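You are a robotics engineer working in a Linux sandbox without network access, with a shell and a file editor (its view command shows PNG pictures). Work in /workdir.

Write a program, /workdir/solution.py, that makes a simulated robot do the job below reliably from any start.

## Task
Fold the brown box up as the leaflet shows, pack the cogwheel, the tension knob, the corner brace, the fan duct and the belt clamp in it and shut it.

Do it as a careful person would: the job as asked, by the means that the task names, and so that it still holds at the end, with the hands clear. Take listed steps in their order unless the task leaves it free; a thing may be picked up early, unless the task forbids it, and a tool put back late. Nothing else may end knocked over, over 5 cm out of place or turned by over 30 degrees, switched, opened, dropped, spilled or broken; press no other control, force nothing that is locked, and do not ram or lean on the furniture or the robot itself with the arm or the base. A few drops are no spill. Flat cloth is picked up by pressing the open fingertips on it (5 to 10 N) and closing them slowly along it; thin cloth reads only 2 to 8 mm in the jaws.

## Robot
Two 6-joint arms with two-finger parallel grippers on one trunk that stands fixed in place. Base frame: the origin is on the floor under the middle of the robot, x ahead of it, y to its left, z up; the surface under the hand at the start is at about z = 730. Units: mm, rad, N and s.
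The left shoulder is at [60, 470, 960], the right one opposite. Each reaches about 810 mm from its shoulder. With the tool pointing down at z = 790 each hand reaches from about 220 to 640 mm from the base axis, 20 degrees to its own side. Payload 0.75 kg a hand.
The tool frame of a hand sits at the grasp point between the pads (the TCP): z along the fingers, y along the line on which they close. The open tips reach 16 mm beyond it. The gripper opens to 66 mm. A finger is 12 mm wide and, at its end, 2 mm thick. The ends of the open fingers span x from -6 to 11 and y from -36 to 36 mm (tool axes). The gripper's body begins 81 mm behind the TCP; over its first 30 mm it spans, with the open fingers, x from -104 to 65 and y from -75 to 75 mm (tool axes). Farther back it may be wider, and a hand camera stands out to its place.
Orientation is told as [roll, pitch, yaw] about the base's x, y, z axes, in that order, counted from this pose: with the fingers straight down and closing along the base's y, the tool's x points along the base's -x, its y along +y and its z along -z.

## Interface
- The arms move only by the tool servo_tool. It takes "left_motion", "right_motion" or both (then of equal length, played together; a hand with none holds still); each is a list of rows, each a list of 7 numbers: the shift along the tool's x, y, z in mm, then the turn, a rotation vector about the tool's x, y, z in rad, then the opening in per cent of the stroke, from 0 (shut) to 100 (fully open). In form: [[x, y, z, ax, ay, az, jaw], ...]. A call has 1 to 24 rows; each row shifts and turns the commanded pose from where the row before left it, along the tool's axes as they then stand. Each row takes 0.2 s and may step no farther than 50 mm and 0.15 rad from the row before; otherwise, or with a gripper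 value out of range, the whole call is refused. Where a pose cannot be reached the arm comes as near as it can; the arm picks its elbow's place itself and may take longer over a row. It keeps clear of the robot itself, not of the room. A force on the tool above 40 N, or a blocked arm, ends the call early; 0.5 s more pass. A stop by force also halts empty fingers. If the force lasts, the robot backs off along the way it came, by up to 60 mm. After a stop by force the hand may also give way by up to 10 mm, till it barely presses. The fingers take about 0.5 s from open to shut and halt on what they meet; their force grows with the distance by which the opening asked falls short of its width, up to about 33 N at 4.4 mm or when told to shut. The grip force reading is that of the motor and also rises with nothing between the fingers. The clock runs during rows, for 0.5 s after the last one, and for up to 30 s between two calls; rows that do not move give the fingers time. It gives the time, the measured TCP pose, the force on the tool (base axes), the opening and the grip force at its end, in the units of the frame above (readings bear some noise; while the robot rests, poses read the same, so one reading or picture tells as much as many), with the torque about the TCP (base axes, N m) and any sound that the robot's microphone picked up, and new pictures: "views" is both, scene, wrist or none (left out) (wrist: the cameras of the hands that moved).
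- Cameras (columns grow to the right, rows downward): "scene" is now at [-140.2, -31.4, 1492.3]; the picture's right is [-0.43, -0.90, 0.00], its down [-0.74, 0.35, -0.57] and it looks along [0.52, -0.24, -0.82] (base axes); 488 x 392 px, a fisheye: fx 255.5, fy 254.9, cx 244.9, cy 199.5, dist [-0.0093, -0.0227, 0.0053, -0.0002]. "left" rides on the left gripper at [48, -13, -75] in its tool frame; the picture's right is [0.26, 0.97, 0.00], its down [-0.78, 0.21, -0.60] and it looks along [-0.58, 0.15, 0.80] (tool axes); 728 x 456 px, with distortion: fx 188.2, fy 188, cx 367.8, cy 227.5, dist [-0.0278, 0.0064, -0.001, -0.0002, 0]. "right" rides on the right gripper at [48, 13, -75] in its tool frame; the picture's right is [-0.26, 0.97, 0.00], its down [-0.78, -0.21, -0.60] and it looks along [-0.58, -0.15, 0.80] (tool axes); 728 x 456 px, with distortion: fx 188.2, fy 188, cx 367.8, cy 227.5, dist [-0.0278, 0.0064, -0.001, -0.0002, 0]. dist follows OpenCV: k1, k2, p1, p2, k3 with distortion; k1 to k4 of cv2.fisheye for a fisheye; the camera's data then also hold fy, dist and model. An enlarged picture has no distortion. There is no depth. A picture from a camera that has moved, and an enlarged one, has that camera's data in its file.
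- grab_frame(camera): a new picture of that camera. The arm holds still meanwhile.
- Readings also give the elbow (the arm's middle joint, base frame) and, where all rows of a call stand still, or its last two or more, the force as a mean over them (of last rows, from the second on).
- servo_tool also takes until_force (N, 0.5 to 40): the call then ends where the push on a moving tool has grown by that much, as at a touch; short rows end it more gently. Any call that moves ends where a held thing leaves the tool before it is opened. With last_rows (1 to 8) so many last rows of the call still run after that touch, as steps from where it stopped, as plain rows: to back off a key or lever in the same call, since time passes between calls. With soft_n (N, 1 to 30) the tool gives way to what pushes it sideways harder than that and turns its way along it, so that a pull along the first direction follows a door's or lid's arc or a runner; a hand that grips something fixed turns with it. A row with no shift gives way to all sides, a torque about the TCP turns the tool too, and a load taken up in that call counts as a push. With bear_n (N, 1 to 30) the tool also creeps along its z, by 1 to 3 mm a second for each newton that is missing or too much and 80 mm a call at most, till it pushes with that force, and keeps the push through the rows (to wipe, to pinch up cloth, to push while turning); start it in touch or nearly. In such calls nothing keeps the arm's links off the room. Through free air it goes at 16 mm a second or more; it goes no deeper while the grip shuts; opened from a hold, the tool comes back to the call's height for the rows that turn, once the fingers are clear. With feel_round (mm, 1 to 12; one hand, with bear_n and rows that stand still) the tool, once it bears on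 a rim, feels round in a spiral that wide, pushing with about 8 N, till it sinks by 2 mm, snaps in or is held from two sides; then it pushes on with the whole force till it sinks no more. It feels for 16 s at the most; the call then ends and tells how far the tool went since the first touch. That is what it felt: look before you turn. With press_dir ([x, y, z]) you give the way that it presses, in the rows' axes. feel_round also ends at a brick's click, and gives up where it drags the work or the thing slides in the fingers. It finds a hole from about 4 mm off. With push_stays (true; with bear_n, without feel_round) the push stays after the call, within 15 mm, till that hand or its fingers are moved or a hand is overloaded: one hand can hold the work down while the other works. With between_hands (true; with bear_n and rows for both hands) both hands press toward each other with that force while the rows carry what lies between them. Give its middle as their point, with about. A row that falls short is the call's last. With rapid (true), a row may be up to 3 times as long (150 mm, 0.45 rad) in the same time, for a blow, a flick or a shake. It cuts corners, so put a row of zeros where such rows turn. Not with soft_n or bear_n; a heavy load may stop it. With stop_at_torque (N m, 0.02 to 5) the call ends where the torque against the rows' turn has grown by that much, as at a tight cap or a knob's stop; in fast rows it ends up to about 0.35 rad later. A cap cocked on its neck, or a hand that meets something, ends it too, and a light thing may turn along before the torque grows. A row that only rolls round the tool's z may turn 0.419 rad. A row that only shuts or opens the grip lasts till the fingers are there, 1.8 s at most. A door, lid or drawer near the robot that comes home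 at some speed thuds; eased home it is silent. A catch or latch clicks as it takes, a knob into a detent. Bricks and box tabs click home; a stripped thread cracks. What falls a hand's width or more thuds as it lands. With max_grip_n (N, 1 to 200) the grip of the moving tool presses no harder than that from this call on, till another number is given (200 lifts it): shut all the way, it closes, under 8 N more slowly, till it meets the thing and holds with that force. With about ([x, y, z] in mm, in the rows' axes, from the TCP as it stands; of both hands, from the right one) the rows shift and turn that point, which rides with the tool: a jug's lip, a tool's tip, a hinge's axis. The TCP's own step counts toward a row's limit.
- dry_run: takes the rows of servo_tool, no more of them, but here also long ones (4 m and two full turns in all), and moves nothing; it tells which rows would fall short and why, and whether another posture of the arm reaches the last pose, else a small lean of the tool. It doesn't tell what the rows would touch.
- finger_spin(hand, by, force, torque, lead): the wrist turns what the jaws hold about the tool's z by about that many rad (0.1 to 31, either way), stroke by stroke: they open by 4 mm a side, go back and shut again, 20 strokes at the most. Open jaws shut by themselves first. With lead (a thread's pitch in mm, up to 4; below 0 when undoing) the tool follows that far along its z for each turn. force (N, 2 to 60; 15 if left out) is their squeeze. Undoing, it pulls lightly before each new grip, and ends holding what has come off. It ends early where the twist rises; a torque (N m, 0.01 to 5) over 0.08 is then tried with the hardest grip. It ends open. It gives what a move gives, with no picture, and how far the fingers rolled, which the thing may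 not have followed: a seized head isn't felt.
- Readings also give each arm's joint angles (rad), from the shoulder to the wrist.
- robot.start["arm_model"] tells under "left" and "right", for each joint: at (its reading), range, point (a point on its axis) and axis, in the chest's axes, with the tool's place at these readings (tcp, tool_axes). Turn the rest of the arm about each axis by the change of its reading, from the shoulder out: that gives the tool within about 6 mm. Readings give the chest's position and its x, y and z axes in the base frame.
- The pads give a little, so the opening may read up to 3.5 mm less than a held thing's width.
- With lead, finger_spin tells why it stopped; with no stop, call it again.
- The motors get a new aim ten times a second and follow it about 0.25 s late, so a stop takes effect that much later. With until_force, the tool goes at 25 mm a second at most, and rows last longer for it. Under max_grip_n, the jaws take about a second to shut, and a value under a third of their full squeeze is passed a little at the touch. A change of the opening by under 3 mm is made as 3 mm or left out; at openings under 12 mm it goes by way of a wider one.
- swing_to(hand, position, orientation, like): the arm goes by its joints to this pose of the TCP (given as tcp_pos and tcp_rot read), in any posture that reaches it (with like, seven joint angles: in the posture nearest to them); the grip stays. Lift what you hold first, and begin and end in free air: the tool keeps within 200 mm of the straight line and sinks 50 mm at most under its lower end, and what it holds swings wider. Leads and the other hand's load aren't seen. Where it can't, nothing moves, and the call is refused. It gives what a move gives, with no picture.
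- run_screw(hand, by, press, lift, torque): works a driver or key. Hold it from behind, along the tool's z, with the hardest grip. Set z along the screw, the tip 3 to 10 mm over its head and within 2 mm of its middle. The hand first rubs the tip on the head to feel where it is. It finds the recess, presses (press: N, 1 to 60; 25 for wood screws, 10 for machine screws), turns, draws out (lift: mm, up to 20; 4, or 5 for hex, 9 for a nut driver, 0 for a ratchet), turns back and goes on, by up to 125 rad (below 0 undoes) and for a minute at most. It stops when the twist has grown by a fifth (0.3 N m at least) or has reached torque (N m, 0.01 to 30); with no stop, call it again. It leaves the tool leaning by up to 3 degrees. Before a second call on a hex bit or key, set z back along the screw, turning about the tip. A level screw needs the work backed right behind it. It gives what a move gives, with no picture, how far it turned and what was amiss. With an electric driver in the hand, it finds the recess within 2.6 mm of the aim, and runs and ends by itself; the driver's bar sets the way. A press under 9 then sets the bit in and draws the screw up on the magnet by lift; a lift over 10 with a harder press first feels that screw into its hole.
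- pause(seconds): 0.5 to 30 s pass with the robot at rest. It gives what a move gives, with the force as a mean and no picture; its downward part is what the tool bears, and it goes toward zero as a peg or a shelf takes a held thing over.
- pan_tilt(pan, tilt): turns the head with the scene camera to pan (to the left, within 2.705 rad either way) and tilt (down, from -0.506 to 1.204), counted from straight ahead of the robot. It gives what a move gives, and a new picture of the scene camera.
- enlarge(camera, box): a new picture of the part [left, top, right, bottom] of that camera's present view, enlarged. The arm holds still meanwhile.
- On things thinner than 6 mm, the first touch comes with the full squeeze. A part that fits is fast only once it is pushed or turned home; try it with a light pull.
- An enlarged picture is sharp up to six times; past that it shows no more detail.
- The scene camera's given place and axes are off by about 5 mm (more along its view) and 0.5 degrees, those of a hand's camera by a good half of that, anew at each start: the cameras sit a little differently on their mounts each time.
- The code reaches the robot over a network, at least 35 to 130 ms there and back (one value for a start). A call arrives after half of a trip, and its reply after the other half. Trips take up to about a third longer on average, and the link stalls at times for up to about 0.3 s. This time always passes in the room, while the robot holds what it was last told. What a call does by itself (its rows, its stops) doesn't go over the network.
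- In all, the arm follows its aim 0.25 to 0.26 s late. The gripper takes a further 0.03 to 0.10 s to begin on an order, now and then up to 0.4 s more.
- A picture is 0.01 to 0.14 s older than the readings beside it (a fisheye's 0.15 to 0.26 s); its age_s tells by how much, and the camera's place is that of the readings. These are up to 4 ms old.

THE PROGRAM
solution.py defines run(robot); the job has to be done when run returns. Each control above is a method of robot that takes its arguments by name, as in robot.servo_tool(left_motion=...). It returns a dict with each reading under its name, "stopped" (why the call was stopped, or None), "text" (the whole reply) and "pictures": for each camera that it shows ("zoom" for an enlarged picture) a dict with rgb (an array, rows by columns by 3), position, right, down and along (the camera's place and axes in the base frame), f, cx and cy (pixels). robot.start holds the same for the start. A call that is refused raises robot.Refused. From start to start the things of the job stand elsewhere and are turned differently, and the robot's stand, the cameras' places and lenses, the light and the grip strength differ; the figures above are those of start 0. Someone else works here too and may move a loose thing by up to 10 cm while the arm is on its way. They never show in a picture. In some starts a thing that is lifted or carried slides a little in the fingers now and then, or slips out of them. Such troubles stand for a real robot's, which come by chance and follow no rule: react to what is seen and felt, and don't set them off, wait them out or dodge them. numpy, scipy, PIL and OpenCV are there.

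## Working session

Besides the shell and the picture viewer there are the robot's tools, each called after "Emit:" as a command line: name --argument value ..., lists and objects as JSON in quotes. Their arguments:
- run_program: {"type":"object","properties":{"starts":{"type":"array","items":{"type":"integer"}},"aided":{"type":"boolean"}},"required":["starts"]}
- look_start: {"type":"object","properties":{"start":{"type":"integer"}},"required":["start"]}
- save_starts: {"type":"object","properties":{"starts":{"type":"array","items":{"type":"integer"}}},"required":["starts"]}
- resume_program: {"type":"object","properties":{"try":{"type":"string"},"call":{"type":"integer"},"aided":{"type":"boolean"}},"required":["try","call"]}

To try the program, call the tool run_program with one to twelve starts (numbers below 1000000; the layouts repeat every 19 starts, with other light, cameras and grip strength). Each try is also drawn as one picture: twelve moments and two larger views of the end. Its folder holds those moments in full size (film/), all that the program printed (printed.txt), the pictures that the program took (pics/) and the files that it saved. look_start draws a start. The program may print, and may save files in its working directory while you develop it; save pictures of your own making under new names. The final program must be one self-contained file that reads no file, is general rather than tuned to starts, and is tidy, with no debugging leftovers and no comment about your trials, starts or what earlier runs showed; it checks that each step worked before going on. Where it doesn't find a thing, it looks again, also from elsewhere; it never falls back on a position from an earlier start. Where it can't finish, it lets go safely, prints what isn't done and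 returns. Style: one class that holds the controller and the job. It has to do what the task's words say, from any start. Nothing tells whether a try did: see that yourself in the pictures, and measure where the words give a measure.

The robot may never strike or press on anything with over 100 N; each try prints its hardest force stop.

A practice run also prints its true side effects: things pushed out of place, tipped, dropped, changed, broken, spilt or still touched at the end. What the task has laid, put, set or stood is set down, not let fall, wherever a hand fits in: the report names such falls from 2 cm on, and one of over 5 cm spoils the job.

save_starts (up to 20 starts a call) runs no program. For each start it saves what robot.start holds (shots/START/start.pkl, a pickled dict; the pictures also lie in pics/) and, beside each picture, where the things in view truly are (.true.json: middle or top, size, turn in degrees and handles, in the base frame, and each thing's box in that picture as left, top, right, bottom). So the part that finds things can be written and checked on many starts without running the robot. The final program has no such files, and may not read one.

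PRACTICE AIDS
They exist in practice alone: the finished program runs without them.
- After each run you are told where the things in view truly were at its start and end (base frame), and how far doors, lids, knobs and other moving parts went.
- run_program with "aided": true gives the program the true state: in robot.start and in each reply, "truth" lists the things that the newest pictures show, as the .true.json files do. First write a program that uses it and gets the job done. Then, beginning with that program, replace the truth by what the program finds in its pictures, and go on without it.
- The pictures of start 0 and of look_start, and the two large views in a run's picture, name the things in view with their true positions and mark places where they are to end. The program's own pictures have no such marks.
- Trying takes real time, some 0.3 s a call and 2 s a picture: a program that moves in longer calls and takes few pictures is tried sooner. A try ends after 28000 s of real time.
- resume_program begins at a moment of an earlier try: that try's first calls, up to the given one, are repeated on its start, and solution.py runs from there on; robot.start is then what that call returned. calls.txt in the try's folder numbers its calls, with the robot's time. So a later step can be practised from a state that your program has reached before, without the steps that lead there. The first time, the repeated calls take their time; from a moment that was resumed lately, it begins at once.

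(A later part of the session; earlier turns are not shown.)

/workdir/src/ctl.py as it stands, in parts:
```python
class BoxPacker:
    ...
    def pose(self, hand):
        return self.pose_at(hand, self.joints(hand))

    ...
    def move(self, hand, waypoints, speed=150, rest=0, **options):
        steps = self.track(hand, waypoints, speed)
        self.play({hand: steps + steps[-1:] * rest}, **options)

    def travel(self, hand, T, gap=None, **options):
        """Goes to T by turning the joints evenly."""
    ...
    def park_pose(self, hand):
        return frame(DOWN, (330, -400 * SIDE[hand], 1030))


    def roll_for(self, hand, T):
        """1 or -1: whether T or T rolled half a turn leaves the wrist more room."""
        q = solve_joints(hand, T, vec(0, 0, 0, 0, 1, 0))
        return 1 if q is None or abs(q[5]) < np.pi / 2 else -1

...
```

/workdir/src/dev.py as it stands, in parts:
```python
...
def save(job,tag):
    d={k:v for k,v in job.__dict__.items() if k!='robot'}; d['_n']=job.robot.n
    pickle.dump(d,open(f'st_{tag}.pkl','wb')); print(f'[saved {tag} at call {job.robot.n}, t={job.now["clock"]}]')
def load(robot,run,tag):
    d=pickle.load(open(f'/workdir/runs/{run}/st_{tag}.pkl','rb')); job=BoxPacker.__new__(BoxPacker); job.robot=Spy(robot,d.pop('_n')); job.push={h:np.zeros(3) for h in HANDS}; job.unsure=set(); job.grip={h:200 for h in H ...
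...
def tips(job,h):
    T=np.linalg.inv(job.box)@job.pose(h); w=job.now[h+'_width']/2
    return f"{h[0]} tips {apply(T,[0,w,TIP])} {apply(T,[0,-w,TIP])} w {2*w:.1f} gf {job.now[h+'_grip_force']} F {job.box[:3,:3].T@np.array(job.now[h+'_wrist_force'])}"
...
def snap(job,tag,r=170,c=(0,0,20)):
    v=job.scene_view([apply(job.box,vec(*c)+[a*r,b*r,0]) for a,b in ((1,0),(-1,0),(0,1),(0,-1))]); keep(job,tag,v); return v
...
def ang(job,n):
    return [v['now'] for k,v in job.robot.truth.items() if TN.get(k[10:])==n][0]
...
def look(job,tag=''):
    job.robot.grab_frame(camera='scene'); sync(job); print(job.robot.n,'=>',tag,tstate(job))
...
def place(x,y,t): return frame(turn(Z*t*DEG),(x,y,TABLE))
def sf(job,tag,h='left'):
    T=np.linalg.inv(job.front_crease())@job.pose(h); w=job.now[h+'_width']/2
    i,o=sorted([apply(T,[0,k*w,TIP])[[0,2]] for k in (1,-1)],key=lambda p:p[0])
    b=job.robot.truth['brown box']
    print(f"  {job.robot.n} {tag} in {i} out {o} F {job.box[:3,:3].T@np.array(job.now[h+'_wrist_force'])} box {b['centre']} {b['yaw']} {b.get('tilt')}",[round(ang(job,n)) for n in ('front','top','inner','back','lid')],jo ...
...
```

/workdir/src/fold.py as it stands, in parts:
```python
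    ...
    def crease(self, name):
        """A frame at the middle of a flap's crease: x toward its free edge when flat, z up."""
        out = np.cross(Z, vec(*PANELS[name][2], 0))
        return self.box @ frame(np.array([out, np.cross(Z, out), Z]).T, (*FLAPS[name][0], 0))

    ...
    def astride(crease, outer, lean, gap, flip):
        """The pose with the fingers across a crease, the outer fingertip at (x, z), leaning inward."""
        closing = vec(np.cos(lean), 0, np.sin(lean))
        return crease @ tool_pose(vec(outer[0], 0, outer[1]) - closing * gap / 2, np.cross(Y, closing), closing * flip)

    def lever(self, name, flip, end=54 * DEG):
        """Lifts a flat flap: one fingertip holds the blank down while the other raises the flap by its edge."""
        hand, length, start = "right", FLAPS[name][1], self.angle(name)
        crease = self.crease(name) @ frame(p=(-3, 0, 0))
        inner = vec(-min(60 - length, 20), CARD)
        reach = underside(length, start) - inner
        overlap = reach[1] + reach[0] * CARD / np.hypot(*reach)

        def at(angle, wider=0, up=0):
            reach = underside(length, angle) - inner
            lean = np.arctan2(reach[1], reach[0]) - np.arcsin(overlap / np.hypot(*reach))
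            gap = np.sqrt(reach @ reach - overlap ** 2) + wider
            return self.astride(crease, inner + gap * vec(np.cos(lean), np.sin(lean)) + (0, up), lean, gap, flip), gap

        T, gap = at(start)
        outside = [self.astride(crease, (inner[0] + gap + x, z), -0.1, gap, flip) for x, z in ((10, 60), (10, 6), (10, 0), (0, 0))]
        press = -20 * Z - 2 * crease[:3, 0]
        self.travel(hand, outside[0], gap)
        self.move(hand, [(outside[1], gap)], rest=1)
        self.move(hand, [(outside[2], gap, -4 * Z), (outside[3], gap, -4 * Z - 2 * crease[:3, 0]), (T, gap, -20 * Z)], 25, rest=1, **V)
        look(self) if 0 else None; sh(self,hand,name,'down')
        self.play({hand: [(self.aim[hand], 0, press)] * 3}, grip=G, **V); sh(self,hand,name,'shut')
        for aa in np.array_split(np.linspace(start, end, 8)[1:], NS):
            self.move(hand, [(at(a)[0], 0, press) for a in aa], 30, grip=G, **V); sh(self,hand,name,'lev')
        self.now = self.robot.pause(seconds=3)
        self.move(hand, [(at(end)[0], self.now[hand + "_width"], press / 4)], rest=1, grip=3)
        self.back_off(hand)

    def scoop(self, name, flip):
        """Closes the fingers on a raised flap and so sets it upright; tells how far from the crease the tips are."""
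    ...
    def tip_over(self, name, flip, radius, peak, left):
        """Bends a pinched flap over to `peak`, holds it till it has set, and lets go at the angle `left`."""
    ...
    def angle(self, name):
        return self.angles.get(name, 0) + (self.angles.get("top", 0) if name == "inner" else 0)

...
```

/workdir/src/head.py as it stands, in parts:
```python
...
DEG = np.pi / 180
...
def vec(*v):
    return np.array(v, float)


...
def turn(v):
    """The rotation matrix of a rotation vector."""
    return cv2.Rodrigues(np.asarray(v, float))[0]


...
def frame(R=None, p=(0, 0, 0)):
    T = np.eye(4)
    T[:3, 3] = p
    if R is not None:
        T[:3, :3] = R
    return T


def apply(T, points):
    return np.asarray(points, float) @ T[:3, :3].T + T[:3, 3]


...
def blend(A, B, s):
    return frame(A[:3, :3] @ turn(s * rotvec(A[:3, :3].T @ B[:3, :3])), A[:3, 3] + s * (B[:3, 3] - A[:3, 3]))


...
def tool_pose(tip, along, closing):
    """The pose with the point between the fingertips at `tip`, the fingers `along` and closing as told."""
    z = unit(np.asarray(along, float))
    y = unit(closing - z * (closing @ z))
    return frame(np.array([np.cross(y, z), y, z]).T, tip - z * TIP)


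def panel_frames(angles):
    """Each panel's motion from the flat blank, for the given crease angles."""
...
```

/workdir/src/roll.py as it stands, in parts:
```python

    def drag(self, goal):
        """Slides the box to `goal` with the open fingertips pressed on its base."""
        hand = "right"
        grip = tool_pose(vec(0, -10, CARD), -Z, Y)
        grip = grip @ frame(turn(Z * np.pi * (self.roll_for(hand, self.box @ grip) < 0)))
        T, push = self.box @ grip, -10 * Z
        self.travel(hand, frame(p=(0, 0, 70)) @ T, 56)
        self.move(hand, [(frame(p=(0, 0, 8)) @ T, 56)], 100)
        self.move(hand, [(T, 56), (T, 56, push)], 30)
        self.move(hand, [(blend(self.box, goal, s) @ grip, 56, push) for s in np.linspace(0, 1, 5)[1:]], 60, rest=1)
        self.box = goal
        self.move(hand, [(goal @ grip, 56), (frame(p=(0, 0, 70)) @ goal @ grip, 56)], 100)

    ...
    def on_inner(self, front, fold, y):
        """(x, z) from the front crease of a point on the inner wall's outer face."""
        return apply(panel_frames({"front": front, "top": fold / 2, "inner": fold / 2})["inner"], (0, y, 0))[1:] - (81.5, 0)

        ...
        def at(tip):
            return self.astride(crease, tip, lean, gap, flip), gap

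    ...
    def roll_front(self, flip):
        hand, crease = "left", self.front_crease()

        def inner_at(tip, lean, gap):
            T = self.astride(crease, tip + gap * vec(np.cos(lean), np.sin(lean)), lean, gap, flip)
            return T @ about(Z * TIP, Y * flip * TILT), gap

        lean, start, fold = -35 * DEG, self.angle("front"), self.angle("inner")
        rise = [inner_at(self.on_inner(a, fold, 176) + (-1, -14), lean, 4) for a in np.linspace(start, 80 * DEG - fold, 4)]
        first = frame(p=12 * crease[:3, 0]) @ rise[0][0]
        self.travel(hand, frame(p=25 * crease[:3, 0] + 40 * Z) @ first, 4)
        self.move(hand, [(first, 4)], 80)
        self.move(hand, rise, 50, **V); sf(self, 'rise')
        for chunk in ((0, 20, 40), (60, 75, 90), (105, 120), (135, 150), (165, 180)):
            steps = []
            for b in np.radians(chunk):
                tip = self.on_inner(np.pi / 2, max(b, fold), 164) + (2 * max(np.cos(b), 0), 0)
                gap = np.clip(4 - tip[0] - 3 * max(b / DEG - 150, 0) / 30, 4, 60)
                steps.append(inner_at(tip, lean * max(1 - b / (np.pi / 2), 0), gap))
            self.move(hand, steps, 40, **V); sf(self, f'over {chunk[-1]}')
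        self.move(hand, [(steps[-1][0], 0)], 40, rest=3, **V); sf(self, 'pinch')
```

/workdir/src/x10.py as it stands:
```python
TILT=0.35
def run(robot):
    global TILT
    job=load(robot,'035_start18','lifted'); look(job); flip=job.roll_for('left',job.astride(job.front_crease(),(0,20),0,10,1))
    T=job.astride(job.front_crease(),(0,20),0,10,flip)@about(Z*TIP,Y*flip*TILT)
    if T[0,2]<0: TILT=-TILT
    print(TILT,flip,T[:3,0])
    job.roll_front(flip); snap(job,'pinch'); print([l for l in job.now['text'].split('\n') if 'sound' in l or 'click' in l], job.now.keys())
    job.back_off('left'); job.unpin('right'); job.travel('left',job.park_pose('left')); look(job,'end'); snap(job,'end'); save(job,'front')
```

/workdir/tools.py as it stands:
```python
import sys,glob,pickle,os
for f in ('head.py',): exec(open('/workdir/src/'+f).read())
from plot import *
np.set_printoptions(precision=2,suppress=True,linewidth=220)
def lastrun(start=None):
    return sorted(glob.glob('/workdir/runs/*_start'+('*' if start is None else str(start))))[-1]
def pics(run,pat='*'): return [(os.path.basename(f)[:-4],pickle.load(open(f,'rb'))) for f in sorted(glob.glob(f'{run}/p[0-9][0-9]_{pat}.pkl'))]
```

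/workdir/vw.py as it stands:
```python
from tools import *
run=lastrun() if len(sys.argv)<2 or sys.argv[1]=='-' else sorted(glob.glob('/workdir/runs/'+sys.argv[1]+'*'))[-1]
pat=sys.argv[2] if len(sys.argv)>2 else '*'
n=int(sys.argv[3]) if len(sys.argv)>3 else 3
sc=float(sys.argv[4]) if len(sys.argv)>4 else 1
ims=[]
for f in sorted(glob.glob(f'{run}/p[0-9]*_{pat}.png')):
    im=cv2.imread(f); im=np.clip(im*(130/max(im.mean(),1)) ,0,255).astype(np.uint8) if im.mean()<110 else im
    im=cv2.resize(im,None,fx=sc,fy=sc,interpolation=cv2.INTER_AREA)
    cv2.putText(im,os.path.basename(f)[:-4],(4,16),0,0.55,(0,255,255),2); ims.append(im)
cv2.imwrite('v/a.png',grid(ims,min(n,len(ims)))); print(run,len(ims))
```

Emit:
resume_program --try "035_start18" --call 134 --aided true

```text
start 18: the program crashed; ended at 351 s after 9 calls; force stops 1, the hardest at 40 N; side effects: spares box is still touched; spares box inner is still touched; picture: runs/036_start18/film.png
truly, at the start (base frame, mm): brown box middle [404.0, -144.0, 731.0], turned 170.0 degrees; cogwheel middle [613.0, 172.0, 738.0], turned -156.0 degrees; brown box inside top [404.0, -146.0, 733.0], turned 170.0 degrees; tension knob middle [462.0, 131.0, 738.0], turned 95.0 degrees; corner brace middle [564.0, 105.0, 739.0], turned -170.0 degrees; fan duct middle [473.0, 245.0, 738.0], turned 7.0 degrees; belt clamp middle [398.0, 122.0, 738.0], turned 79.0 degrees; brown box right side middle [297.0, -125.0, 731.0], turned to -0.0 degrees (shut 90.0, open 0.0); top bearing middle [375.0, 360.0, 735.0], turned -90.0 degrees; bed spacer middle [440.0, 375.0, 738.0], turned -90.0 degrees; hand knob middle [315.0, 360.0, 739.0], turned -90.0 degrees; brown box right front ear middle [316.0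, -20.0, 731.0], turned to -0.0 degrees (shut 90.0, open 0.0); brown box front wall middle [423.0, -42.0, 731.0], turned to -0.0 degrees (shut 90.0, open 0.0); brown box right back ear middle [278.0, -227.0, 731.0], turned to 0.0 degrees (shut 90.0, open 0.0); brown box wall top middle [427.0, -16.0, 731.0], turned to -0.0 degrees (shut 90.0, open 0.0); brown box back wall middle [386.0, -247.0, 731.0], turned to -0.0 degrees (shut 90.0, open 0.0)
truly, at the end (base frame, mm): brown box middle [335.0, -149.0, 731.0], turned -180.0 degrees; cogwheel middle [613.0, 172.0, 738.0], turned -156.0 degrees; brown box inside top [335.0, -150.0, 733.0], turned -180.0 degrees; tension knob middle [462.0, 131.0, 738.0], turned 95.0 degrees; corner brace middle [564.0, 105.0, 739.0], turned -170.0 degrees; fan duct middle [473.0, 245.0, 738.0], turned 7.0 degrees; belt clamp middle [398.0, 122.0, 738.0], turned 79.0 degrees; brown box wall top middle [335.0, -71.0, 777.0], turned to 73.3 degrees (shut 90.0, open 0.0); brown box inner wall middle [335.0, -96.0, 783.0], turned to 3.5 degrees (shut 90.0, open 0.0); brown box front wall middle [335.0, -67.0, 754.0], turned to 90.6 degrees (shut 90.0, open 0.0); brown box back wall middle [335.0, -253.0, 732.0], turned to 0.0 degrees (shut 90.0, open 0.0); brown box left back ear middle [397.0, -228.0, 755.0], turned to 86.3 degrees (shut 90.0, open 0.0); brown box right back ear middle [273.0, -230.0, 755.0], turned to 84.1 degrees (shut 90.0, open 0.0); brown box right front ear middle [276.0, -73.0, 755.0], turned to 94.7 degrees (shut 90.0, open 0.0); brown box left front ear middle [393.0, -71.0, 755.0], turned to 91.6 degrees (shut 90.0, open 0.0); brown box left side middle [422.0, -148.0, 754.0], turned to 88.4 degrees (shut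 90.0, open 0.0)
truly, parts that move: brown box right side turns from 90 (shut) to 0 (open) degrees: -0 at the start, -0 to 85.7 on the way, 85.6 at the end; brown box right front ear turns from 90 (shut) to 0 (open) degrees: -0 at the start, -0 to 97.7 on the way, 94.7 at the end; brown box front wall turns from 90 (shut) to 0 (open) degrees: -0 at the start, -0.1 to 90.8 on the way, 90.6 at the end; brown box right back ear turns from 90 (shut) to 0 (open) degrees: 0 at the start, 0 to 84.1 on the way, 84.1 at the end; brown box wall top turns from 90 (shut) to 0 (open) degrees: -0 at the start, -0 to 84.6 on the way, 73.3 at the end; brown box back wall turns from 90 (shut) to 0 (open) degrees: -0 at the start, -0 to -0 on the way, 0 at the end; brown box left side turns from 90 (shut) to 0 (open) degrees: 86.3 at the start, 85.3 to 88.5 on the way, 88.4 at the end; brown box left front ear turns from 90 (shut) to 0 (open) degrees: 83.8 at the start, 83.8 to 97.3 on the way, 91.6 at the end
135 =>  box [334.0, -146.0, 731.0] 1.0 tilt 0 | back ear+=86 back ear-=84 inner=2 side+=85 side-=86 top=10 front ear-=90 front ear+=87 front=49
-0.35 1 [-0.9 -0.   0.3]
  138 rise in [26.6 75.2] out [30.5 72.4] F [-3.1 11.3  3.8] box [334.0, -146.0, 731.0] -179.0 0 [67, 10, 2, 0, 0] 
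  139 over 40 in [-19.3  79. ] out [ 1.9 71.2] F [-4.  16.   3.8] box [334.0, -147.0, 731.0] -179.0 0 [91, 25, 10, 0, 0] 
  140 over 90 in [-37.8  58.2] out [ 1.4 57.4] F [-6.5 20.3  4.9] box [334.0, -147.0, 731.0] -179.0 0 [91, 66, 13, 0, 0] 
  141 over 120 in [-37.6  48.5] out [-1.  47.8] F [-2.9  7.3 13.3] box [334.0, -147.0, 731.0] -179.0 0 [89, 85, 10, 0, 0] 
  142 over 150 in [-32.4  48.6] out [-3.3 47.9] F [ 1.1 -7.6 11.3] box [334.0, -147.0, 731.0] -179.0 0 [91, 84, 9, 0, 0] 
   !! 143 servo_tool stopped in row 2 (right hand): the force on the tool passed its limit at 40 N (the readings are from after the stop); the commanded pose is now the measured one
Traceback (most recent call last):
  File "solution.py", line 806, in run
    job.roll_front(flip); snap(job,'pinch'); print([l for l in job.now['text'].split('\n') if 'sound' in l or 'click' in l], job.now.keys())
    ~~~~~~~~~~~~~~^^^^^^
  File "solution.py", line 732, in roll_front
    self.move(hand, steps, 40, **V); sf(self, f'over {chunk[-1]}')
    ~~~~~~~~~^^^^^^^^^^^^^^^^^^^^^^
  File "solution.py", line 338, in move
    self.play({hand: steps + steps[-1:] * rest}, **options)
    ~~~~~~~~~^^^^^^^^^^^^^^^^^^^^^^^^^^^^^^^^^^^^^^^^^^^^^^
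  File "solution.py", line 316, in play
    raise Stopped(self.now["stopped"] or "out of reach")
<run_path>.Stopped: stopped in row 2 (right hand): the force on the tool passed its limit at 40 N (the readings are from after the stop); the commanded pose is now the measured one
```

```bash
cd /workdir; python3 - <<'E'
s=open('src/roll.py').read()
s=s.replace("""        return apply(panel_frames({"front": front, "top": fold / 2, "inner": fold / 2})["inner"], (0, y, 0))[1:] - (81.5, 0)""",
"""        top = min(0.85 * fold, np.pi / 2)
        return apply(panel_frames({"front": front, "top": top, "inner": fold - top})["inner"], (0, y, 0))[1:] - (81.5, 0)""")
s=s.replace("gap = np.clip(4 - tip[0] - 3 * max(b / DEG - 150, 0) / 30, 4, 60)","gap = np.clip(np.interp(b / DEG, (120, 150, 180), (10, 4, 1.5)) - tip[0], 4, 60)")
open('src/roll.py','w').write(s)
E
./mk.sh 900 head.py ctl.py see.py fold.py roll.py dev.py x10.py
```

```text
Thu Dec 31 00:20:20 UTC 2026
```

Emit:
resume_program --try "035_start18" --call 134 --aided true

```text
start 18: the program ran to its end; ended at 361 s after 16 calls; force stops 0; side effects: none; picture: runs/037_start18/film.png
truly, at the start (base frame, mm): brown box middle [404.0, -144.0, 731.0], turned 170.0 degrees; cogwheel middle [613.0, 172.0, 738.0], turned -156.0 degrees; brown box inside top [404.0, -146.0, 733.0], turned 170.0 degrees; tension knob middle [462.0, 131.0, 738.0], turned 95.0 degrees; corner brace middle [564.0, 105.0, 739.0], turned -170.0 degrees; fan duct middle [473.0, 245.0, 738.0], turned 7.0 degrees; belt clamp middle [398.0, 122.0, 738.0], turned 79.0 degrees; brown box right side middle [297.0, -125.0, 731.0], turned to -0.0 degrees (shut 90.0, open 0.0); top bearing middle [375.0, 360.0, 735.0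], turned -90.0 degrees; bed spacer middle [440.0, 375.0, 738.0], turned -90.0 degrees; hand knob middle [315.0, 360.0, 739.0], turned -90.0 degrees; brown box right front ear middle [316.0, -20.0, 731.0], turned to -0.0 degrees (shut 90.0, open 0.0); brown box front wall middle [423.0, -42.0, 731.0], turned to -0.0 degrees (shut 90.0, open 0.0); brown box right back ear middle [278.0, -227.0, 731.0], turned to 0.0 degrees (shut 90.0, open 0.0); brown box wall top middle [427.0, -16.0, 731.0], turned to -0.0 degrees (shut 90.0, open 0.0); brown box back wall middle [386.0, -247.0, 731.0], turned to -0.0 degrees (shut 90.0, open 0.0)
truly, at the end (base frame, mm): brown box middle [334.0, -147.0, 732.0], turned -179.0 degrees; cogwheel middle [613.0, 172.0, 738.0], turned -156.0 degrees; brown box inside top [334.0, -149.0, 733.0], turned -179.0 degrees; tension knob middle [462.0, 131.0, 738.0], turned 95.0 degrees; corner brace middle [564.0, 105.0, 739.0], turned -170.0 degrees; fan duct middle [473.0, 245.0, 738.0], turned 7.0 degrees; belt clamp middle [398.0, 122.0, 738.0], turned 79.0 degrees; brown box left back ear middle [397.0, -226.0, 755.0], turned to 86.3 degrees (shut 90.0, open 0.0); brown box right back ear middle [272.0, -229.0, 756.0], turned to 84.1 degrees (shut 90.0, open 0.0); brown box back wall middle [335.0, -251.0, 732.0], turned to 0.0 degrees (shut 90.0, open 0.0); brown box left side middle [421.0, -146.0, 754.0], turned to 88.2 degrees (shut 90.0, open 0.0); brown box right side middle [246.0, -148.0, 754.0], turned to 85.8 degrees (shut 90.0, open 0.0); brown box inner wall middle [333.0, -56.0, 788.0], turned to 31.4 degrees (shut 90.0, open 0.0); brown box left front ear middle [392.0, -67.0, 755.0], turned to 87.4 degrees (shut 90.0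, open 0.0); brown box right front ear middle [274.0, -69.0, 756.0], turned to 89.1 degrees (shut 90.0, open 0.0); brown box front wall middle [333.0, -51.0, 749.0], turned to 51.5 degrees (shut 90.0, open 0.0)
truly, parts that move: brown box right side turns from 90 (shut) to 0 (open) degrees: -0 at the start, -0 to 90.3 on the way, 85.8 at the end; brown box right front ear turns from 90 (shut) to 0 (open) degrees: -0 at the start, -0 to 96.7 on the way, 89.1 at the end; brown box front wall turns from 90 (shut) to 0 (open) degrees: -0 at the start, -0 to 90.8 on the way, 51.5 at the end; brown box right back ear turns from 90 (shut) to 0 (open) degrees: 0 at the start, 0 to 84.1 on the way, 84.1 at the end; brown box wall top turns from 90 (shut) to 0 (open) degrees: -0 at the start, -0 to 98.1 on the way, 54.7 at the end; brown box back wall turns from 90 (shut) to 0 (open) degrees: -0 at the start, -0 to -0 on the way, 0 at the end; brown box left back ear turns from 90 (shut) to 0 (open) degrees: 86.4 at the start, 86.3 to 86.4 on the way, 86.3 at the end; brown box inner wall turns from 90 (shut) to 0 (open) degrees: 1.5 at the start, 1.5 to 61.9 on the way, 31.4 at the end
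135 =>  box [334.0, -146.0, 731.0] 1.0 tilt 0 | back ear+=86 back ear-=84 inner=2 side+=85 side-=86 top=10 front ear-=90 front ear+=87
-0.35 1 [-0.9 -0.   0.3]
  138 rise in [26.3 75.2] out [30.2 72.5] F [-4.1 11.9  3.2] box [334.0, -146.0, 731.0] -179.0 0 [67, 11, 2, 0, 0] 
  139 over 40 in [-20.8  79.1] out [ 8.  68.5] F [-4.2 16.2  3.8] box [334.0, -147.0, 731.0] -179.0 0 [91, 26, 11, 0, 0] 
  140 over 90 in [-39.2  54.1] out [ 8.2 53.4] F [-6.7 19.7  4.9] box [334.0, -147.0, 731.0] -179.0 0 [91, 72, 13, 0, 0] 
  141 over 120 in [-36.4  38.3] out [ 7.6 38. ] F [-2.4  8.4  8. ] box [334.0, -147.0, 731.0] -179.0 0 [88, 98, 16, 0, 0] 
  142 over 150 in [-27.1  28.9] out [ 0.3 28.6] F [ 3.3 -8.2  8.4] box [334.0, -147.0, 731.0] -179.0 0 [89, 98, 39, 0, 0] 
  143 over 180 in [-17.7  26.4] out [-0.7 26.1] F [  7.3 -22.7   0. ] box [334.0, -147.0, 731.0] -179.0 0 [89, 97, 62, 0, 0] 
  144 pinch in [-17.6  25.9] out [-0.6 25.5] F [  6.7 -19.6  -0.8] box [334.0, -147.0, 731.0] -179.0 0 [89, 96, 62, 0, 0] 
[] dict_keys(['stopped', 'text', 'clock', 'left_tcp_pos', 'left_tcp_rot', 'left_wrist_force', 'left_mean force', 'left_ft_torque', 'left_width', 'left_grip_force', 'left_joint angles', 'left_elbow', 'right_tcp_pos', 'right_tcp_rot', 'right_wrist_force', 'right_mean force', 'right_ft_torque', 'right_width', 'right_grip_force', 'right_joint angles', 'right_elbow', "left joints allow a turn about the tool's z of", 'chest position', 'chest axes', 'head pan, tilt', 'stops so far', 'truth', 'pictures'])
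149 => end box [334.0, -147.0, 732.0] 1.0 tilt 0 | back ear+=86 back ear-=84 side+=88 side-=86 inner=31 front ear+=87 front ear-=89 front=52
[saved front at call 150, t=360.4]
```

```bash
cd /workdir
python3 - <<'E'
s=open('src/roll.py').read()
a=s.index('        lean, start, fold = -35')
s=s[:a]+'''        def at(front, fold):
            tip = self.on_inner(front, fold, 169) + (2 * max(np.cos(fold), 0), 0)
            outer = self.on_inner(front, 0, 126.6)[0] + np.interp(fold / DEG, (120, 150, 180), (9, 3, 0))
            lean = np.interp(front + fold, np.radians((90, 180)), (-35 * DEG, 0))
            gap = np.clip((outer - tip[0]) / np.cos(lean), 4, 62)
            return inner_at(tip, lean, gap) + (-np.interp(fold / DEG, (90, 150), (0, 12)) * Z,)

        start, fold = self.angle("front"), self.angle("inner")
        first, gap, _ = at(start - 12 * DEG, fold)
        self.travel(hand, frame(p=15 * crease[:3, 0] + 45 * Z) @ first, gap)
        self.move(hand, [(first, gap)], 80)
        self.move(hand, [at(a, fold) for a in np.linspace(start, np.pi / 2, 4)], 40, **V); sf(self, 'rise')
        for chunk in np.array_split(np.linspace(fold, np.pi, 11)[1:], 5):
            self.move(hand, [at(np.pi / 2, b) for b in chunk], 40, **V); sf(self, f'over {chunk[-1]/DEG:.0f}')
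        T, _, push = at(np.pi / 2, np.pi)
        self.move(hand, [(T, 0, push)], 40, rest=3, **V); sf(self, 'pinch')
'''
open('src/roll.py','w').write(s)
E
./mk.sh 900 head.py ctl.py see.py fold.py roll.py dev.py x10.py
```

```text
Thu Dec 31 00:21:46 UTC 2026
```

Emit:
resume_program --try "035_start18" --call 134 --aided true

```text
start 18: the program ran to its end; ended at 362 s after 16 calls; force stops 0; side effects: none; picture: runs/038_start18/film.png
truly, at the start (base frame, mm): brown box middle [404.0, -144.0, 731.0], turned 170.0 degrees; cogwheel middle [613.0, 172.0, 738.0], turned -156.0 degrees; brown box inside top [404.0, -146.0, 733.0], turned 170.0 degrees; tension knob middle [462.0, 131.0, 738.0], turned 95.0 degrees; corner brace middle [564.0, 105.0, 739.0], turned -170.0 degrees; fan duct middle [473.0, 245.0, 738.0], turned 7.0 degrees; belt clamp middle [398.0, 122.0, 738.0], turned 79.0 degrees; brown box right side middle [297.0, -125.0, 731.0], turned to -0.0 degrees (shut 90.0, open 0.0); top bearing middle [375.0, 360.0, 735.0], turned -90.0 degrees; bed spacer middle [440.0, 375.0, 738.0], turned -90.0 degrees; hand knob middle [315.0, 360.0, 739.0], turned -90.0 degrees; brown box right front ear middle [316.0, -20.0, 731.0], turned to -0.0 degrees (shut 90.0, open 0.0); brown box front wall middle [423.0, -42.0, 731.0], turned to -0.0 degrees (shut 90.0, open 0.0); brown box right back ear middle [278.0, -227.0, 731.0], turned to 0.0 degrees (shut 90.0, open 0.0); brown box wall top middle [427.0, -16.0, 731.0], turned to -0.0 degrees (shut 90.0, open 0.0); brown box back wall middle [386.0, -247.0, 731.0], turned to -0.0 degrees (shut 90.0, open 0.0)
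truly, at the end (base frame, mm): brown box middle [334.0, -146.0, 732.0], turned -179.0 degrees; cogwheel middle [613.0, 172.0, 738.0], turned -156.0 degrees; brown box inside top [334.0, -147.0, 733.0], turned -179.0 degrees; tension knob middle [462.0, 131.0, 738.0], turned 95.0 degrees; corner brace middle [564.0, 105.0, 739.0], turned -170.0 degrees; fan duct middle [473.0, 245.0, 738.0], turned 7.0 degrees; belt clamp middle [398.0, 122.0, 738.0], turned 79.0 degrees; brown box left back ear middle [396.0, -225.0, 754.0], turned to 86.3 degrees (shut 90.0, open 0.0); brown box right back ear middle [273.0, -227.0, 755.0], turned to 84.1 degrees (shut 90.0, open 0.0); brown box back wall middle [335.0, -250.0, 731.0], turned to -0.0 degrees (shut 90.0, open 0.0); brown box left side middle [420.0, -144.0, 754.0], turned to 89.5 degrees (shut 90.0, open 0.0); brown box right side middle [247.0, -147.0, 754.0], turned to 88.5 degrees (shut 90.0, open 0.0); brown box wall top middle [333.0, -67.0, 777.0], turned to 76.2 degrees (shut 90.0, open 0.0); brown box inner wall middle [333.0, -71.0, 756.0], turned to 102.6 degrees (shut 90.0, open 0.0); brown box front wall middle [332.0, -64.0, 754.0], turned to 89.5 degrees (shut 90.0, open 0.0); brown box left front ear middle [391.0, -66.0, 754.0], turned to 89.6 degrees (shut 90.0, open 0.0)
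truly, parts that move: brown box right side turns from 90 (shut) to 0 (open) degrees: -0 at the start, -0 to 90.2 on the way, 88.5 at the end; brown box right front ear turns from 90 (shut) to 0 (open) degrees: -0 at the start, -0 to 95.3 on the way, 89.6 at the end; brown box front wall turns from 90 (shut) to 0 (open) degrees: -0 at the start, -0 to 90.8 on the way, 89.5 at the end; brown box right back ear turns from 90 (shut) to 0 (open) degrees: 0 at the start, 0 to 84.1 on the way, 84.1 at the end; brown box wall top turns from 90 (shut) to 0 (open) degrees: -0 at the start, -0 to 97.6 on the way, 76.2 at the end; brown box back wall turns from 90 (shut) to 0 (open) degrees: -0 at the start, -0 to -0 on the way, -0 at the end; brown box left back ear turns from 90 (shut) to 0 (open) degrees: 86.4 at the start, 86.3 to 86.4 on the way, 86.3 at the end; brown box inner wall turns from 90 (shut) to 0 (open) degrees: 1.5 at the start, 1.5 to 107.8 on the way, 102.6 at the end
135 =>  box [334.0, -146.0, 731.0] 1.0 tilt 0 | back ear+=86 back ear-=84 inner=2 side+=85 side-=86 top=10 front ear-=90 front ear+=87
-0.35 1 [-0.9 -0.   0.3]
  138 rise in [-3.9 85.6] out [11.7 76.4] F [-5.3 14.   2.3] box [334.0, -147.0, 731.0] -179.0 0 [87, 13, 2, 0, 0] 
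  139 over 45 in [-27.9  79.9] out [ 9.4 67.9] F [-4.  16.2  3.5] box [334.0, -147.0, 731.0] -179.0 0 [91, 32, 12, 0, 0] 
  140 over 79 in [-42.4  60. ] out [ 9.2 55.9] F [-4.8 13.4  4.6] box [334.0, -147.0, 731.0] -179.0 0 [91, 64, 13, 0, 0] 
  141 over 113 in [-41.3  35.5] out [10.5 35.4] F [ 1.5 -1.3  7.5] box [334.0, -147.0, 731.0] -179.0 0 [89, 98, 14, 0, 0] 
  142 over 146 in [-26.2  10.1] out [ 6.7 10.3] F [0.8 0.7 5.2] box [334.0, -147.0, 731.0] -179.0 0 [89, 98, 59, 0, 0] 
  143 over 180 in [-18.2   9.8] out [0.3 9.5] F [  6.5 -22.6  10.5] box [334.0, -145.0, 731.0] -179.0 0 [88, 81, 85, 0, 0] 
  144 pinch in [-8.9  8.8] out [-0.4  8.8] F [-2.8  2.2 10.9] box [334.0, -145.0, 731.0] -179.0 0 [90, 72, 108, 0, 0] 
[] dict_keys(['stopped', 'text', 'clock', 'left_tcp_pos', 'left_tcp_rot', 'left_wrist_force', 'left_mean force', 'left_ft_torque', 'left_width', 'left_grip_force', 'left_joint angles', 'left_elbow', 'right_tcp_pos', 'right_tcp_rot', 'right_wrist_force', 'right_mean force', 'right_ft_torque', 'right_width', 'right_grip_force', 'right_joint angles', 'right_elbow', "left joints allow a turn about the tool's z of", 'chest position', 'chest axes', 'head pan, tilt', 'stops so far', 'truth', 'pictures'])
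149 => end box [334.0, -146.0, 732.0] 1.0 tilt 0 | back ear+=86 back ear-=84 side+=90 side-=88 top=76 inner=103 front=90 front ear+=90
[saved front at call 150, t=362.0]
```

```bash
cd /workdir; tail -20 runs/038_start18/calls.txt | cut -c1-220; python3 vw.py 038 '*' 2 1
```

```text
131 333.8 s pause
132 337.7 s servo_tool
133 337.8 s grab_frame
134 337.9 s enlarge
135 338.0 s grab_frame
136 340.1 s servo_tool
137 341.6 s servo_tool
138 344.7 s servo_tool
139 346.1 s servo_tool
140 348.0 s servo_tool
141 349.4 s servo_tool
142 350.9 s servo_tool
143 351.9 s servo_tool
144 353.8 s servo_tool
145 353.9 s enlarge
146 355.7 s servo_tool
147 357.7 s servo_tool
148 362.0 s servo_tool
149 362.1 s grab_frame
150 362.2 s enlarge
/workdir/runs/038_start18 2
```

View /workdir/v/a.png

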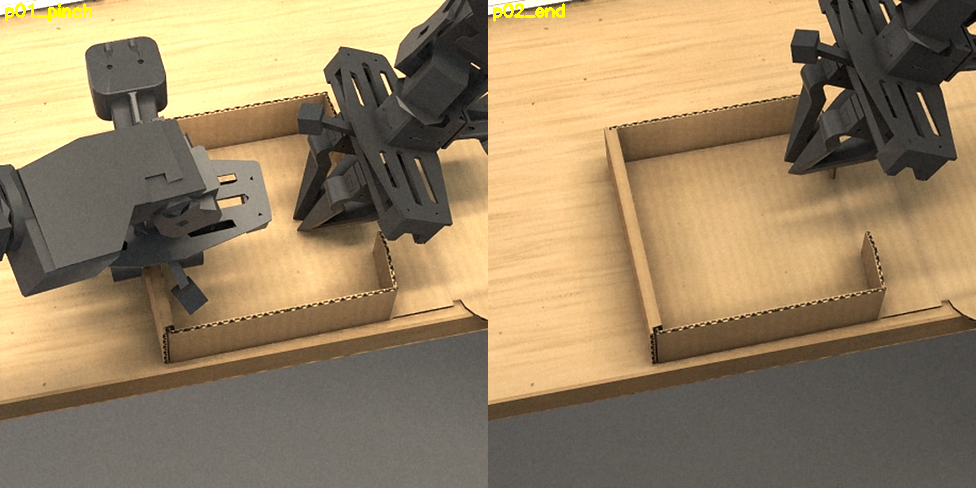

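```bash
cd /workdir
cat > src/x12.py <<'E'
def run(robot):
    job=load(robot,'038_start18','front'); look(job); h='right'
    T=job.box@tool_pose(vec(0,77,49),-Z,X); T=T@frame(turn(Z*np.pi*(job.roll_for(h,T)<0)))
    job.move(h,[(frame(p=(0,0,40))@job.pose(h),60)]); job.travel(h,frame(p=(0,0,40))@T,60); job.move(h,[(frame(p=(0,0,5))@T,60)],60)
    for f in (5,12,20,28):
        job.move(h,[(T,60,-f*Z)],30,rest=2,**V); print(f,tips(job,h),[ang(job,n) for n in ('front','top','inner')])
    print(job.now['text'])
    job.move(h,[(T,60),(frame(p=(0,0,40))@T,60)]); job.travel(h,job.park_pose(h)); look(job); job.robot.pause(seconds=20); look(job); print([ang(job,n) for n in ('front','top','inner')]); save(job,'seated')
    print({k:v for k,v in job.robot.truth.items() if 'inner' in k or k=='brown box'})
E
./mk.sh 900 head.py ctl.py see.py fold.py roll.py dev.py x12.py
```

```text
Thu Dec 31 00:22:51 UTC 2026
```

Emit:
resume_program --try "038_start18" --call 150 --aided true

```text
start 18: the program ran to its end; ended at 402 s after 14 calls; force stops 0; side effects: none; picture: runs/039_start18/film.png
truly, at the start (base frame, mm): brown box middle [404.0, -144.0, 731.0], turned 170.0 degrees; cogwheel middle [613.0, 172.0, 738.0], turned -156.0 degrees; brown box inside top [404.0, -146.0, 733.0], turned 170.0 degrees; tension knob middle [462.0, 131.0, 738.0], turned 95.0 degrees; corner brace middle [564.0, 105.0, 739.0], turned -170.0 degrees; fan duct middle [473.0, 245.0, 738.0], turned 7.0 degrees; belt clamp middle [398.0, 122.0, 738.0], turned 79.0 degrees; brown box right side middle [297.0, -125.0, 731.0], turned to -0.0 degrees (shut 90.0, open 0.0); top bearing middle [375.0, 360.0, 735.0], turned -90.0 degrees; bed spacer middle [440.0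, 375.0, 738.0], turned -90.0 degrees; hand knob middle [315.0, 360.0, 739.0], turned -90.0 degrees; brown box right front ear middle [316.0, -20.0, 731.0], turned to -0.0 degrees (shut 90.0, open 0.0); brown box front wall middle [423.0, -42.0, 731.0], turned to -0.0 degrees (shut 90.0, open 0.0); brown box right back ear middle [278.0, -227.0, 731.0], turned to 0.0 degrees (shut 90.0, open 0.0); brown box wall top middle [427.0, -16.0, 731.0], turned to -0.0 degrees (shut 90.0, open 0.0); brown box back wall middle [386.0, -247.0, 731.0], turned to -0.0 degrees (shut 90.0, open 0.0)
truly, at the end (base frame, mm): brown box middle [334.0, -146.0, 732.0], turned -179.0 degrees; cogwheel middle [613.0, 172.0, 738.0], turned -156.0 degrees; brown box inside top [334.0, -147.0, 733.0], turned -179.0 degrees; tension knob middle [462.0, 131.0, 738.0], turned 95.0 degrees; corner brace middle [564.0, 105.0, 739.0], turned -170.0 degrees; fan duct middle [473.0, 245.0, 738.0], turned 7.0 degrees; belt clamp middle [398.0, 122.0, 738.0], turned 79.0 degrees; hand knob middle [315.0, 360.0, 739.0], turned -90.0 degrees; bed plate middle [365.0, 445.0, 734.0], turned -94.0 degrees; brown box lid flap middle [338.0, -443.0, 732.0], turned to 0.0 degrees (shut 90.0, open 0.0); brown box lid middle [336.0, -349.0, 731.0], turned to 0.0 degrees (shut 90.0, open 0.0); brown box right lid wing middle [237.0, -353.0, 732.0], turned to 0.4 degrees (shut 90.0, open 0.0); brown box left lid wing middle [436.0, -350.0, 732.0], turned to 0.6 degrees (shut 90.0, open 0.0); brown box right back ear middle [273.0, -227.0, 754.0], turned to 84.1 degrees (shut 90.0, open 0.0); brown box left back ear middle [396.0, -225.0, 754.0], turned to 86.3 degrees (shut 90.0, open 0.0); brown box back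 wall middle [335.0, -250.0, 732.0], turned to -0.1 degrees (shut 90.0, open 0.0)
truly, parts that move: brown box right side turns from 90 (shut) to 0 (open) degrees: -0 at the start, -0 to 90.2 on the way, 89.4 at the end; brown box right front ear turns from 90 (shut) to 0 (open) degrees: -0 at the start, -0 to 95.3 on the way, 89.6 at the end; brown box front wall turns from 90 (shut) to 0 (open) degrees: -0 at the start, -0 to 90.8 on the way, 89.4 at the end; brown box right back ear turns from 90 (shut) to 0 (open) degrees: 0 at the start, 0 to 84.1 on the way, 84.1 at the end; brown box wall top turns from 90 (shut) to 0 (open) degrees: -0 at the start, -0 to 91.6 on the way, 91.6 at the end; brown box back wall turns from 90 (shut) to 0 (open) degrees: -0 at the start, -0.1 to -0 on the way, -0.1 at the end; brown box left back ear turns from 90 (shut) to 0 (open) degrees: 86.4 at the start, 86.3 to 86.4 on the way, 86.3 at the end; brown box inner wall turns from 90 (shut) to 0 (open) degrees: 1.5 at the start, 1.5 to 107.8 on the way, 87.5 at the end
151 =>  box [334.0, -146.0, 732.0] 1.0 tilt 0 | back ear+=86 back ear-=84 side+=90 side-=88 top=76 inner=103 front=90 front ear+=90
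   :: 156 ['heard: click, click']
5 r tips [-30.5  76.8  50. ] [29.4 77.  50. ] w 59.9 gf 0.1 F [-1.1 -2.9  8.2] [89.4, 80.7, 98.3]
12 r tips [-30.4  76.7  50. ] [29.5 77.  50. ] w 59.9 gf 0.0 F [ 1.7  4.  13.6] [89.4, 80.8, 98.2]
20 r tips [-31.   76.1  48.5] [29.3 76.5 48.5] w 60.3 gf 0.0 F [ 0.1  0.5 18.8] [89.5, 85.9, 93.2]
28 r tips [-30.2  75.7  48.5] [29.7 76.1 48.6] w 59.9 gf 0.1 F [-0.1  1.2 28.5] [90.1, 91.3, 87.8]
clock: 375.9
left_tcp_pos: [329.1, 401.1, 1028.9]
left_tcp_rot: [0.009, -0.011, 0.011]
left_wrist_force: [5.2, -2.2, -0.4]
left_mean force: [5.23, -2.1, -0.29]
left_ft_torque: [0.0, -0.14, 0.05]
left_width: 16.3
left_grip_force: 0.2
left_joint angles: [0.258, -0.265, 0.0, 1.958, -0.01, 1.442, 0.271]
left_elbow: [39.0, 475.0, 1265.0]
right_tcp_pos: [330.9, -69.6, 792.4]
right_tcp_rot: [0.017, -0.029, 1.55]
right_wrist_force: [-0.1, 1.2, 28.5]
right_mean force: [-0.98, 0.7, 26.63]
right_ft_torque: [0.1, -0.76, -0.06]
right_width: 59.9
right_grip_force: 0.1
right_joint angles: [0.963, 0.663, 0.0, 1.499, 0.038, 0.963, -0.609]
right_elbow: [192.1, -279.9, 1159.9]
right joints allow a turn about the tool's z of: [3.665, -2.443]
chest position: [-0.2, 0.1, 959.9]
chest axes: [[1.0, 0.0, 0.0004], [0.0, 1.0, -0.0001], [-0.0004, 0.0001, 1.0]]
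head pan, tilt: [-0.201, 0.951]
stops so far: 1, the hardest at 41 N
162 =>  box [334.0, -146.0, 732.0] 1.0 tilt 0 | wing+=1 back ear-=84 back ear+=86
164 =>  box [334.0, -146.0, 732.0] 1.0 tilt 0 | wing+=1 back ear-=84 back ear+=86
[89.4, 91.6, 87.5]
[saved seated at call 164, t=381.0]
{'brown box': {'name': 'brown box', 'centre': [334.0, -146.0, 732.0], 'size': [173.0, 163.0, 3.0], 'yaw': -179.0, 'tilt': 0, 'foot_top_z': [730.0, 733.0]}, 'brown box inner wall': {'name': 'brown box inner wall', 'centre': [333.0, -71.0, 754.0], 'handles': [[333.0, -71.0, 740.0]], 'moves': 'turns', 'axis': [1.0, 0.01, 0.0], 'pivot': [333.0, -70.0, 776.0], 'now': 87.5, 'shut_open': [90.0, 0.0]}}
```

```bash
cd /workdir
python3 - <<'E'
s=open('src/fold.py').read()
s=s.replace("[(at(a)[0], 0, press) for a in aa]","[(at(a)[0], 0, press - 7 * min(a / 0.5, 1) * Z) for a in aa]")
s=s.replace("""        self.now = self.robot.pause(seconds=3)
        self.move(hand, [(at(end)[0], self.now""","""        self.move(hand, [(at(end)[0], self.now""")
open('src/fold.py','w').write(s)
s=open('src/roll.py').read()
a=s.index('    def drag'); b=s.index('    def pin')
s=s[:a]+'''    def shift(self, hand, goal):
        """Slides the box to `goal` by its front wall."""
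        grip = tool_pose(vec(0, 78, 25), -Z, Y)
        grip = grip @ frame(turn(Z * np.pi * (self.roll_for(hand, self.box @ grip) < 0)))
        T, push = self.box @ grip, -3 * Z
        self.travel(hand, frame(p=(0, 0, 60)) @ T, 30)
        self.move(hand, [(T, 30), (T, 0), (T, 0), (T, 0, push)], 100, rest=1)
        self.move(hand, [(blend(self.box, goal, s) @ grip, 0, push) for s in np.linspace(0, 1, 5)[1:]], 60, rest=1)
        self.box = goal
        self.move(hand, [(goal @ grip, 30), (goal @ grip, 30), (frame(p=(0, 0, 60)) @ goal @ grip, 30)], 100)

'''+s[b:]
open('src/roll.py','w').write(s)
E
cat > src/x13.py <<'E'
NS=2
def run(robot):
    job=load(robot,'039_start18','seated'); look(job); h='right'
    job.shift(h,place(338,-125,10)); job.travel(h,job.park_pose(h)); look(job,'shift')
    for n,peak in (('wing+',150),('wing-',150),('flap',158)):
        flip=job.roll_for(h,job.astride(job.crease(n),(0,20),20*DEG,10,1))
        job.lever(n,flip); look(job,'lever')
        r=job.scoop(n,flip); look(job,'scoop'); job.tip_over(n,flip,r,peak*DEG,95*DEG); look(job,'set'); snap(job,n,r=200,c=(0,-120,20)); save(job,n)
E
./mk.sh 1200 head.py ctl.py see.py fold.py roll.py dev.py x13.py
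```

```text
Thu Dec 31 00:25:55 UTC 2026
```

Emit:
resume_program --try "039_start18" --call 164 --aided true

```text
start 18: the program crashed; ended at 441 s after 21 calls; force stops 0; side effects: spares box left dust is still touched; picture: runs/040_start18/film.png
truly, at the start (base frame, mm): brown box middle [404.0, -144.0, 731.0], turned 170.0 degrees; cogwheel middle [613.0, 172.0, 738.0], turned -156.0 degrees; brown box inside top [404.0, -146.0, 733.0], turned 170.0 degrees; tension knob middle [462.0, 131.0, 738.0], turned 95.0 degrees; corner brace middle [564.0, 105.0, 739.0], turned -170.0 degrees; fan duct middle [473.0, 245.0, 738.0], turned 7.0 degrees; belt clamp middle [398.0, 122.0, 738.0], turned 79.0 degrees; brown box right side middle [297.0, -125.0, 731.0], turned to -0.0 degrees (shut 90.0, open 0.0); top bearing middle [375.0, 360.0, 735.0], turned -90.0 degrees; bed spacer middle [440.0, 375.0, 738.0], turned -90.0 degrees; hand knob middle [315.0, 360.0, 739.0], turned -90.0 degrees; brown box right front ear middle [316.0, -20.0, 731.0], turned to -0.0 degrees (shut 90.0, open 0.0); brown box front wall middle [423.0, -42.0, 731.0], turned to -0.0 degrees (shut 90.0, open 0.0); brown box right back ear middle [278.0, -227.0, 731.0], turned to 0.0 degrees (shut 90.0, open 0.0); brown box wall top middle [427.0, -16.0, 731.0], turned to -0.0 degrees (shut 90.0, open 0.0); brown box back wall middle [386.0, -247.0, 731.0], turned to -0.0 degrees (shut 90.0, open 0.0)
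truly, at the end (base frame, mm): brown box middle [327.0, -124.0, 732.0], turned -172.0 degrees; cogwheel middle [613.0, 172.0, 738.0], turned -156.0 degrees; brown box inside top [328.0, -125.0, 734.0], turned -172.0 degrees; tension knob middle [462.0, 131.0, 738.0], turned 95.0 degrees; corner brace middle [564.0, 105.0, 739.0], turned -170.0 degrees; fan duct middle [473.0, 245.0, 738.0], turned 7.0 degrees; belt clamp middle [398.0, 122.0, 738.0], turned 79.0 degrees; brown box left lid wing middle [431.0, -318.0, 749.0], turned to 109.9 degrees (shut 90.0, open 0.0); brown box lid middle [355.0, -325.0, 732.0], turned to 0.0 degrees (shut 90.0, open 0.0); brown box lid flap middle [368.0, -419.0, 732.0], turned to 0.1 degrees (shut 90.0, open 0.0); brown box back wall middle [342.0, -227.0, 732.0], turned to -0.0 degrees (shut 90.0, open 0.0); brown box left back ear middle [399.0, -195.0, 756.0], turned to 86.3 degrees (shut 90.0, open 0.0); brown box right lid wing middle [257.0, -342.0, 732.0], turned to 1.1 degrees (shut 90.0, open 0.0); brown box right back ear middle [277.0, -212.0, 754.0], turned to 84.1 degrees (shut 90.0, open 0.0); brown box left side middle [413.0, -112.0, 756.0], turned to 89.4 degrees (shut 90.0, open 0.0); brown box right side middle [241.0, -136.0, 754.0], turned to 89.4 degrees (shut 90.0, open 0.0)
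truly, parts that move: brown box right side turns from 90 (shut) to 0 (open) degrees: -0 at the start, -0 to 89.4 on the way, 89.4 at the end; brown box right front ear turns from 90 (shut) to 0 (open) degrees: -0 at the start, -0 to -0 on the way, -0 at the end; brown box front wall turns from 90 (shut) to 0 (open) degrees: -0 at the start, -0 to 90.1 on the way, 89.4 at the end; brown box right back ear turns from 90 (shut) to 0 (open) degrees: 0 at the start, 0 to 84.1 on the way, 84.1 at the end; brown box wall top turns from 90 (shut) to 0 (open) degrees: -0 at the start, -0 to 91.7 on the way, 90.4 at the end; brown box back wall turns from 90 (shut) to 0 (open) degrees: -0 at the start, -0.3 to 0.1 on the way, -0 at the end; brown box left side turns from 90 (shut) to 0 (open) degrees: 89.5 at the start, 89.4 to 89.5 on the way, 89.4 at the end; brown box inner wall turns from 90 (shut) to 0 (open) degrees: 102.6 at the start, 87.5 to 102.6 on the way, 88.6 at the end
165 =>  box [334.0, -146.0, 732.0] 1.0 tilt 0 | 
171 => shift box [337.0, -127.0, 732.0] 9.0 tilt 0 | 
  174 down in [-18.3   4. ] out [37.9  1.6] w 56.2 gf 0.1 F [16.3  3.6 20. ] box [337.0, -127.0] [0.6]
  175 shut in [-18.8   3.9] out [35.2  1.4] w 54.0 gf 8.9 F [14.7  2.3 20.8] box [337.0, -127.0] [0.8]
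  176 lev in [-16.   4.] out [34.2 18.3] w 52.2 gf 8.5 F [23.7  5.5 25.6] box [335.0, -127.0] [28.5]
  177 lev in [-18.2   4.8] out [24.8 28.8] w 49.2 gf 8.3 F [14.3 -0.7 17. ] box [336.0, -127.0] [28.5]
180 => lever box [335.0, -128.0, 732.0] 8.0 tilt 0 | wing+=20 back ear+=86 side+=89 side-=89
184 => scoop box [328.0, -126.0, 734.0] 8.0 tilt 2 | wing+=65 back ear+=86 wing-=1 side+=89 side-=89
   :: 185 ["right hand out of reach, approached as far as the arm can: row 5 (row 5: the arm can't take that pose from this posture; short by 5.0 mm and 0.035 rad)"]
Traceback (most recent call last):
  File "solution.py", line 806, in run
    r=job.scoop(n,flip); look(job,'scoop'); job.tip_over(n,flip,r,peak*DEG,95*DEG); look(job,'set'); snap(job,n,r=200,c=(0,-120,20)); save(job,n)
                                            ~~~~~~~~~~~~^^^^^^^^^^^^^^^^^^^^^^^^^^
  File "solution.py", line 627, in tip_over
    self.move(hand, [at(a) for a in np.linspace(np.pi / 2, min(peak, steep), 5)[1:]], 50, rest=1)
    ~~~~~~~~~^^^^^^^^^^^^^^^^^^^^^^^^^^^^^^^^^^^^^^^^^^^^^^^^^^^^^^^^^^^^^^^^^^^^^^^^^^^^^^^^^^^^
  File "solution.py", line 338, in move
    self.play({hand: steps + steps[-1:] * rest}, **options)
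    ~~~~~~~~~^^^^^^^^^^^^^^^^^^^^^^^^^^^^^^^^^^^^^^^^^^^^^^
  File "solution.py", line 316, in play
    raise Stopped(self.now["stopped"] or "out of reach")
<run_path>.Stopped: out of reach
```

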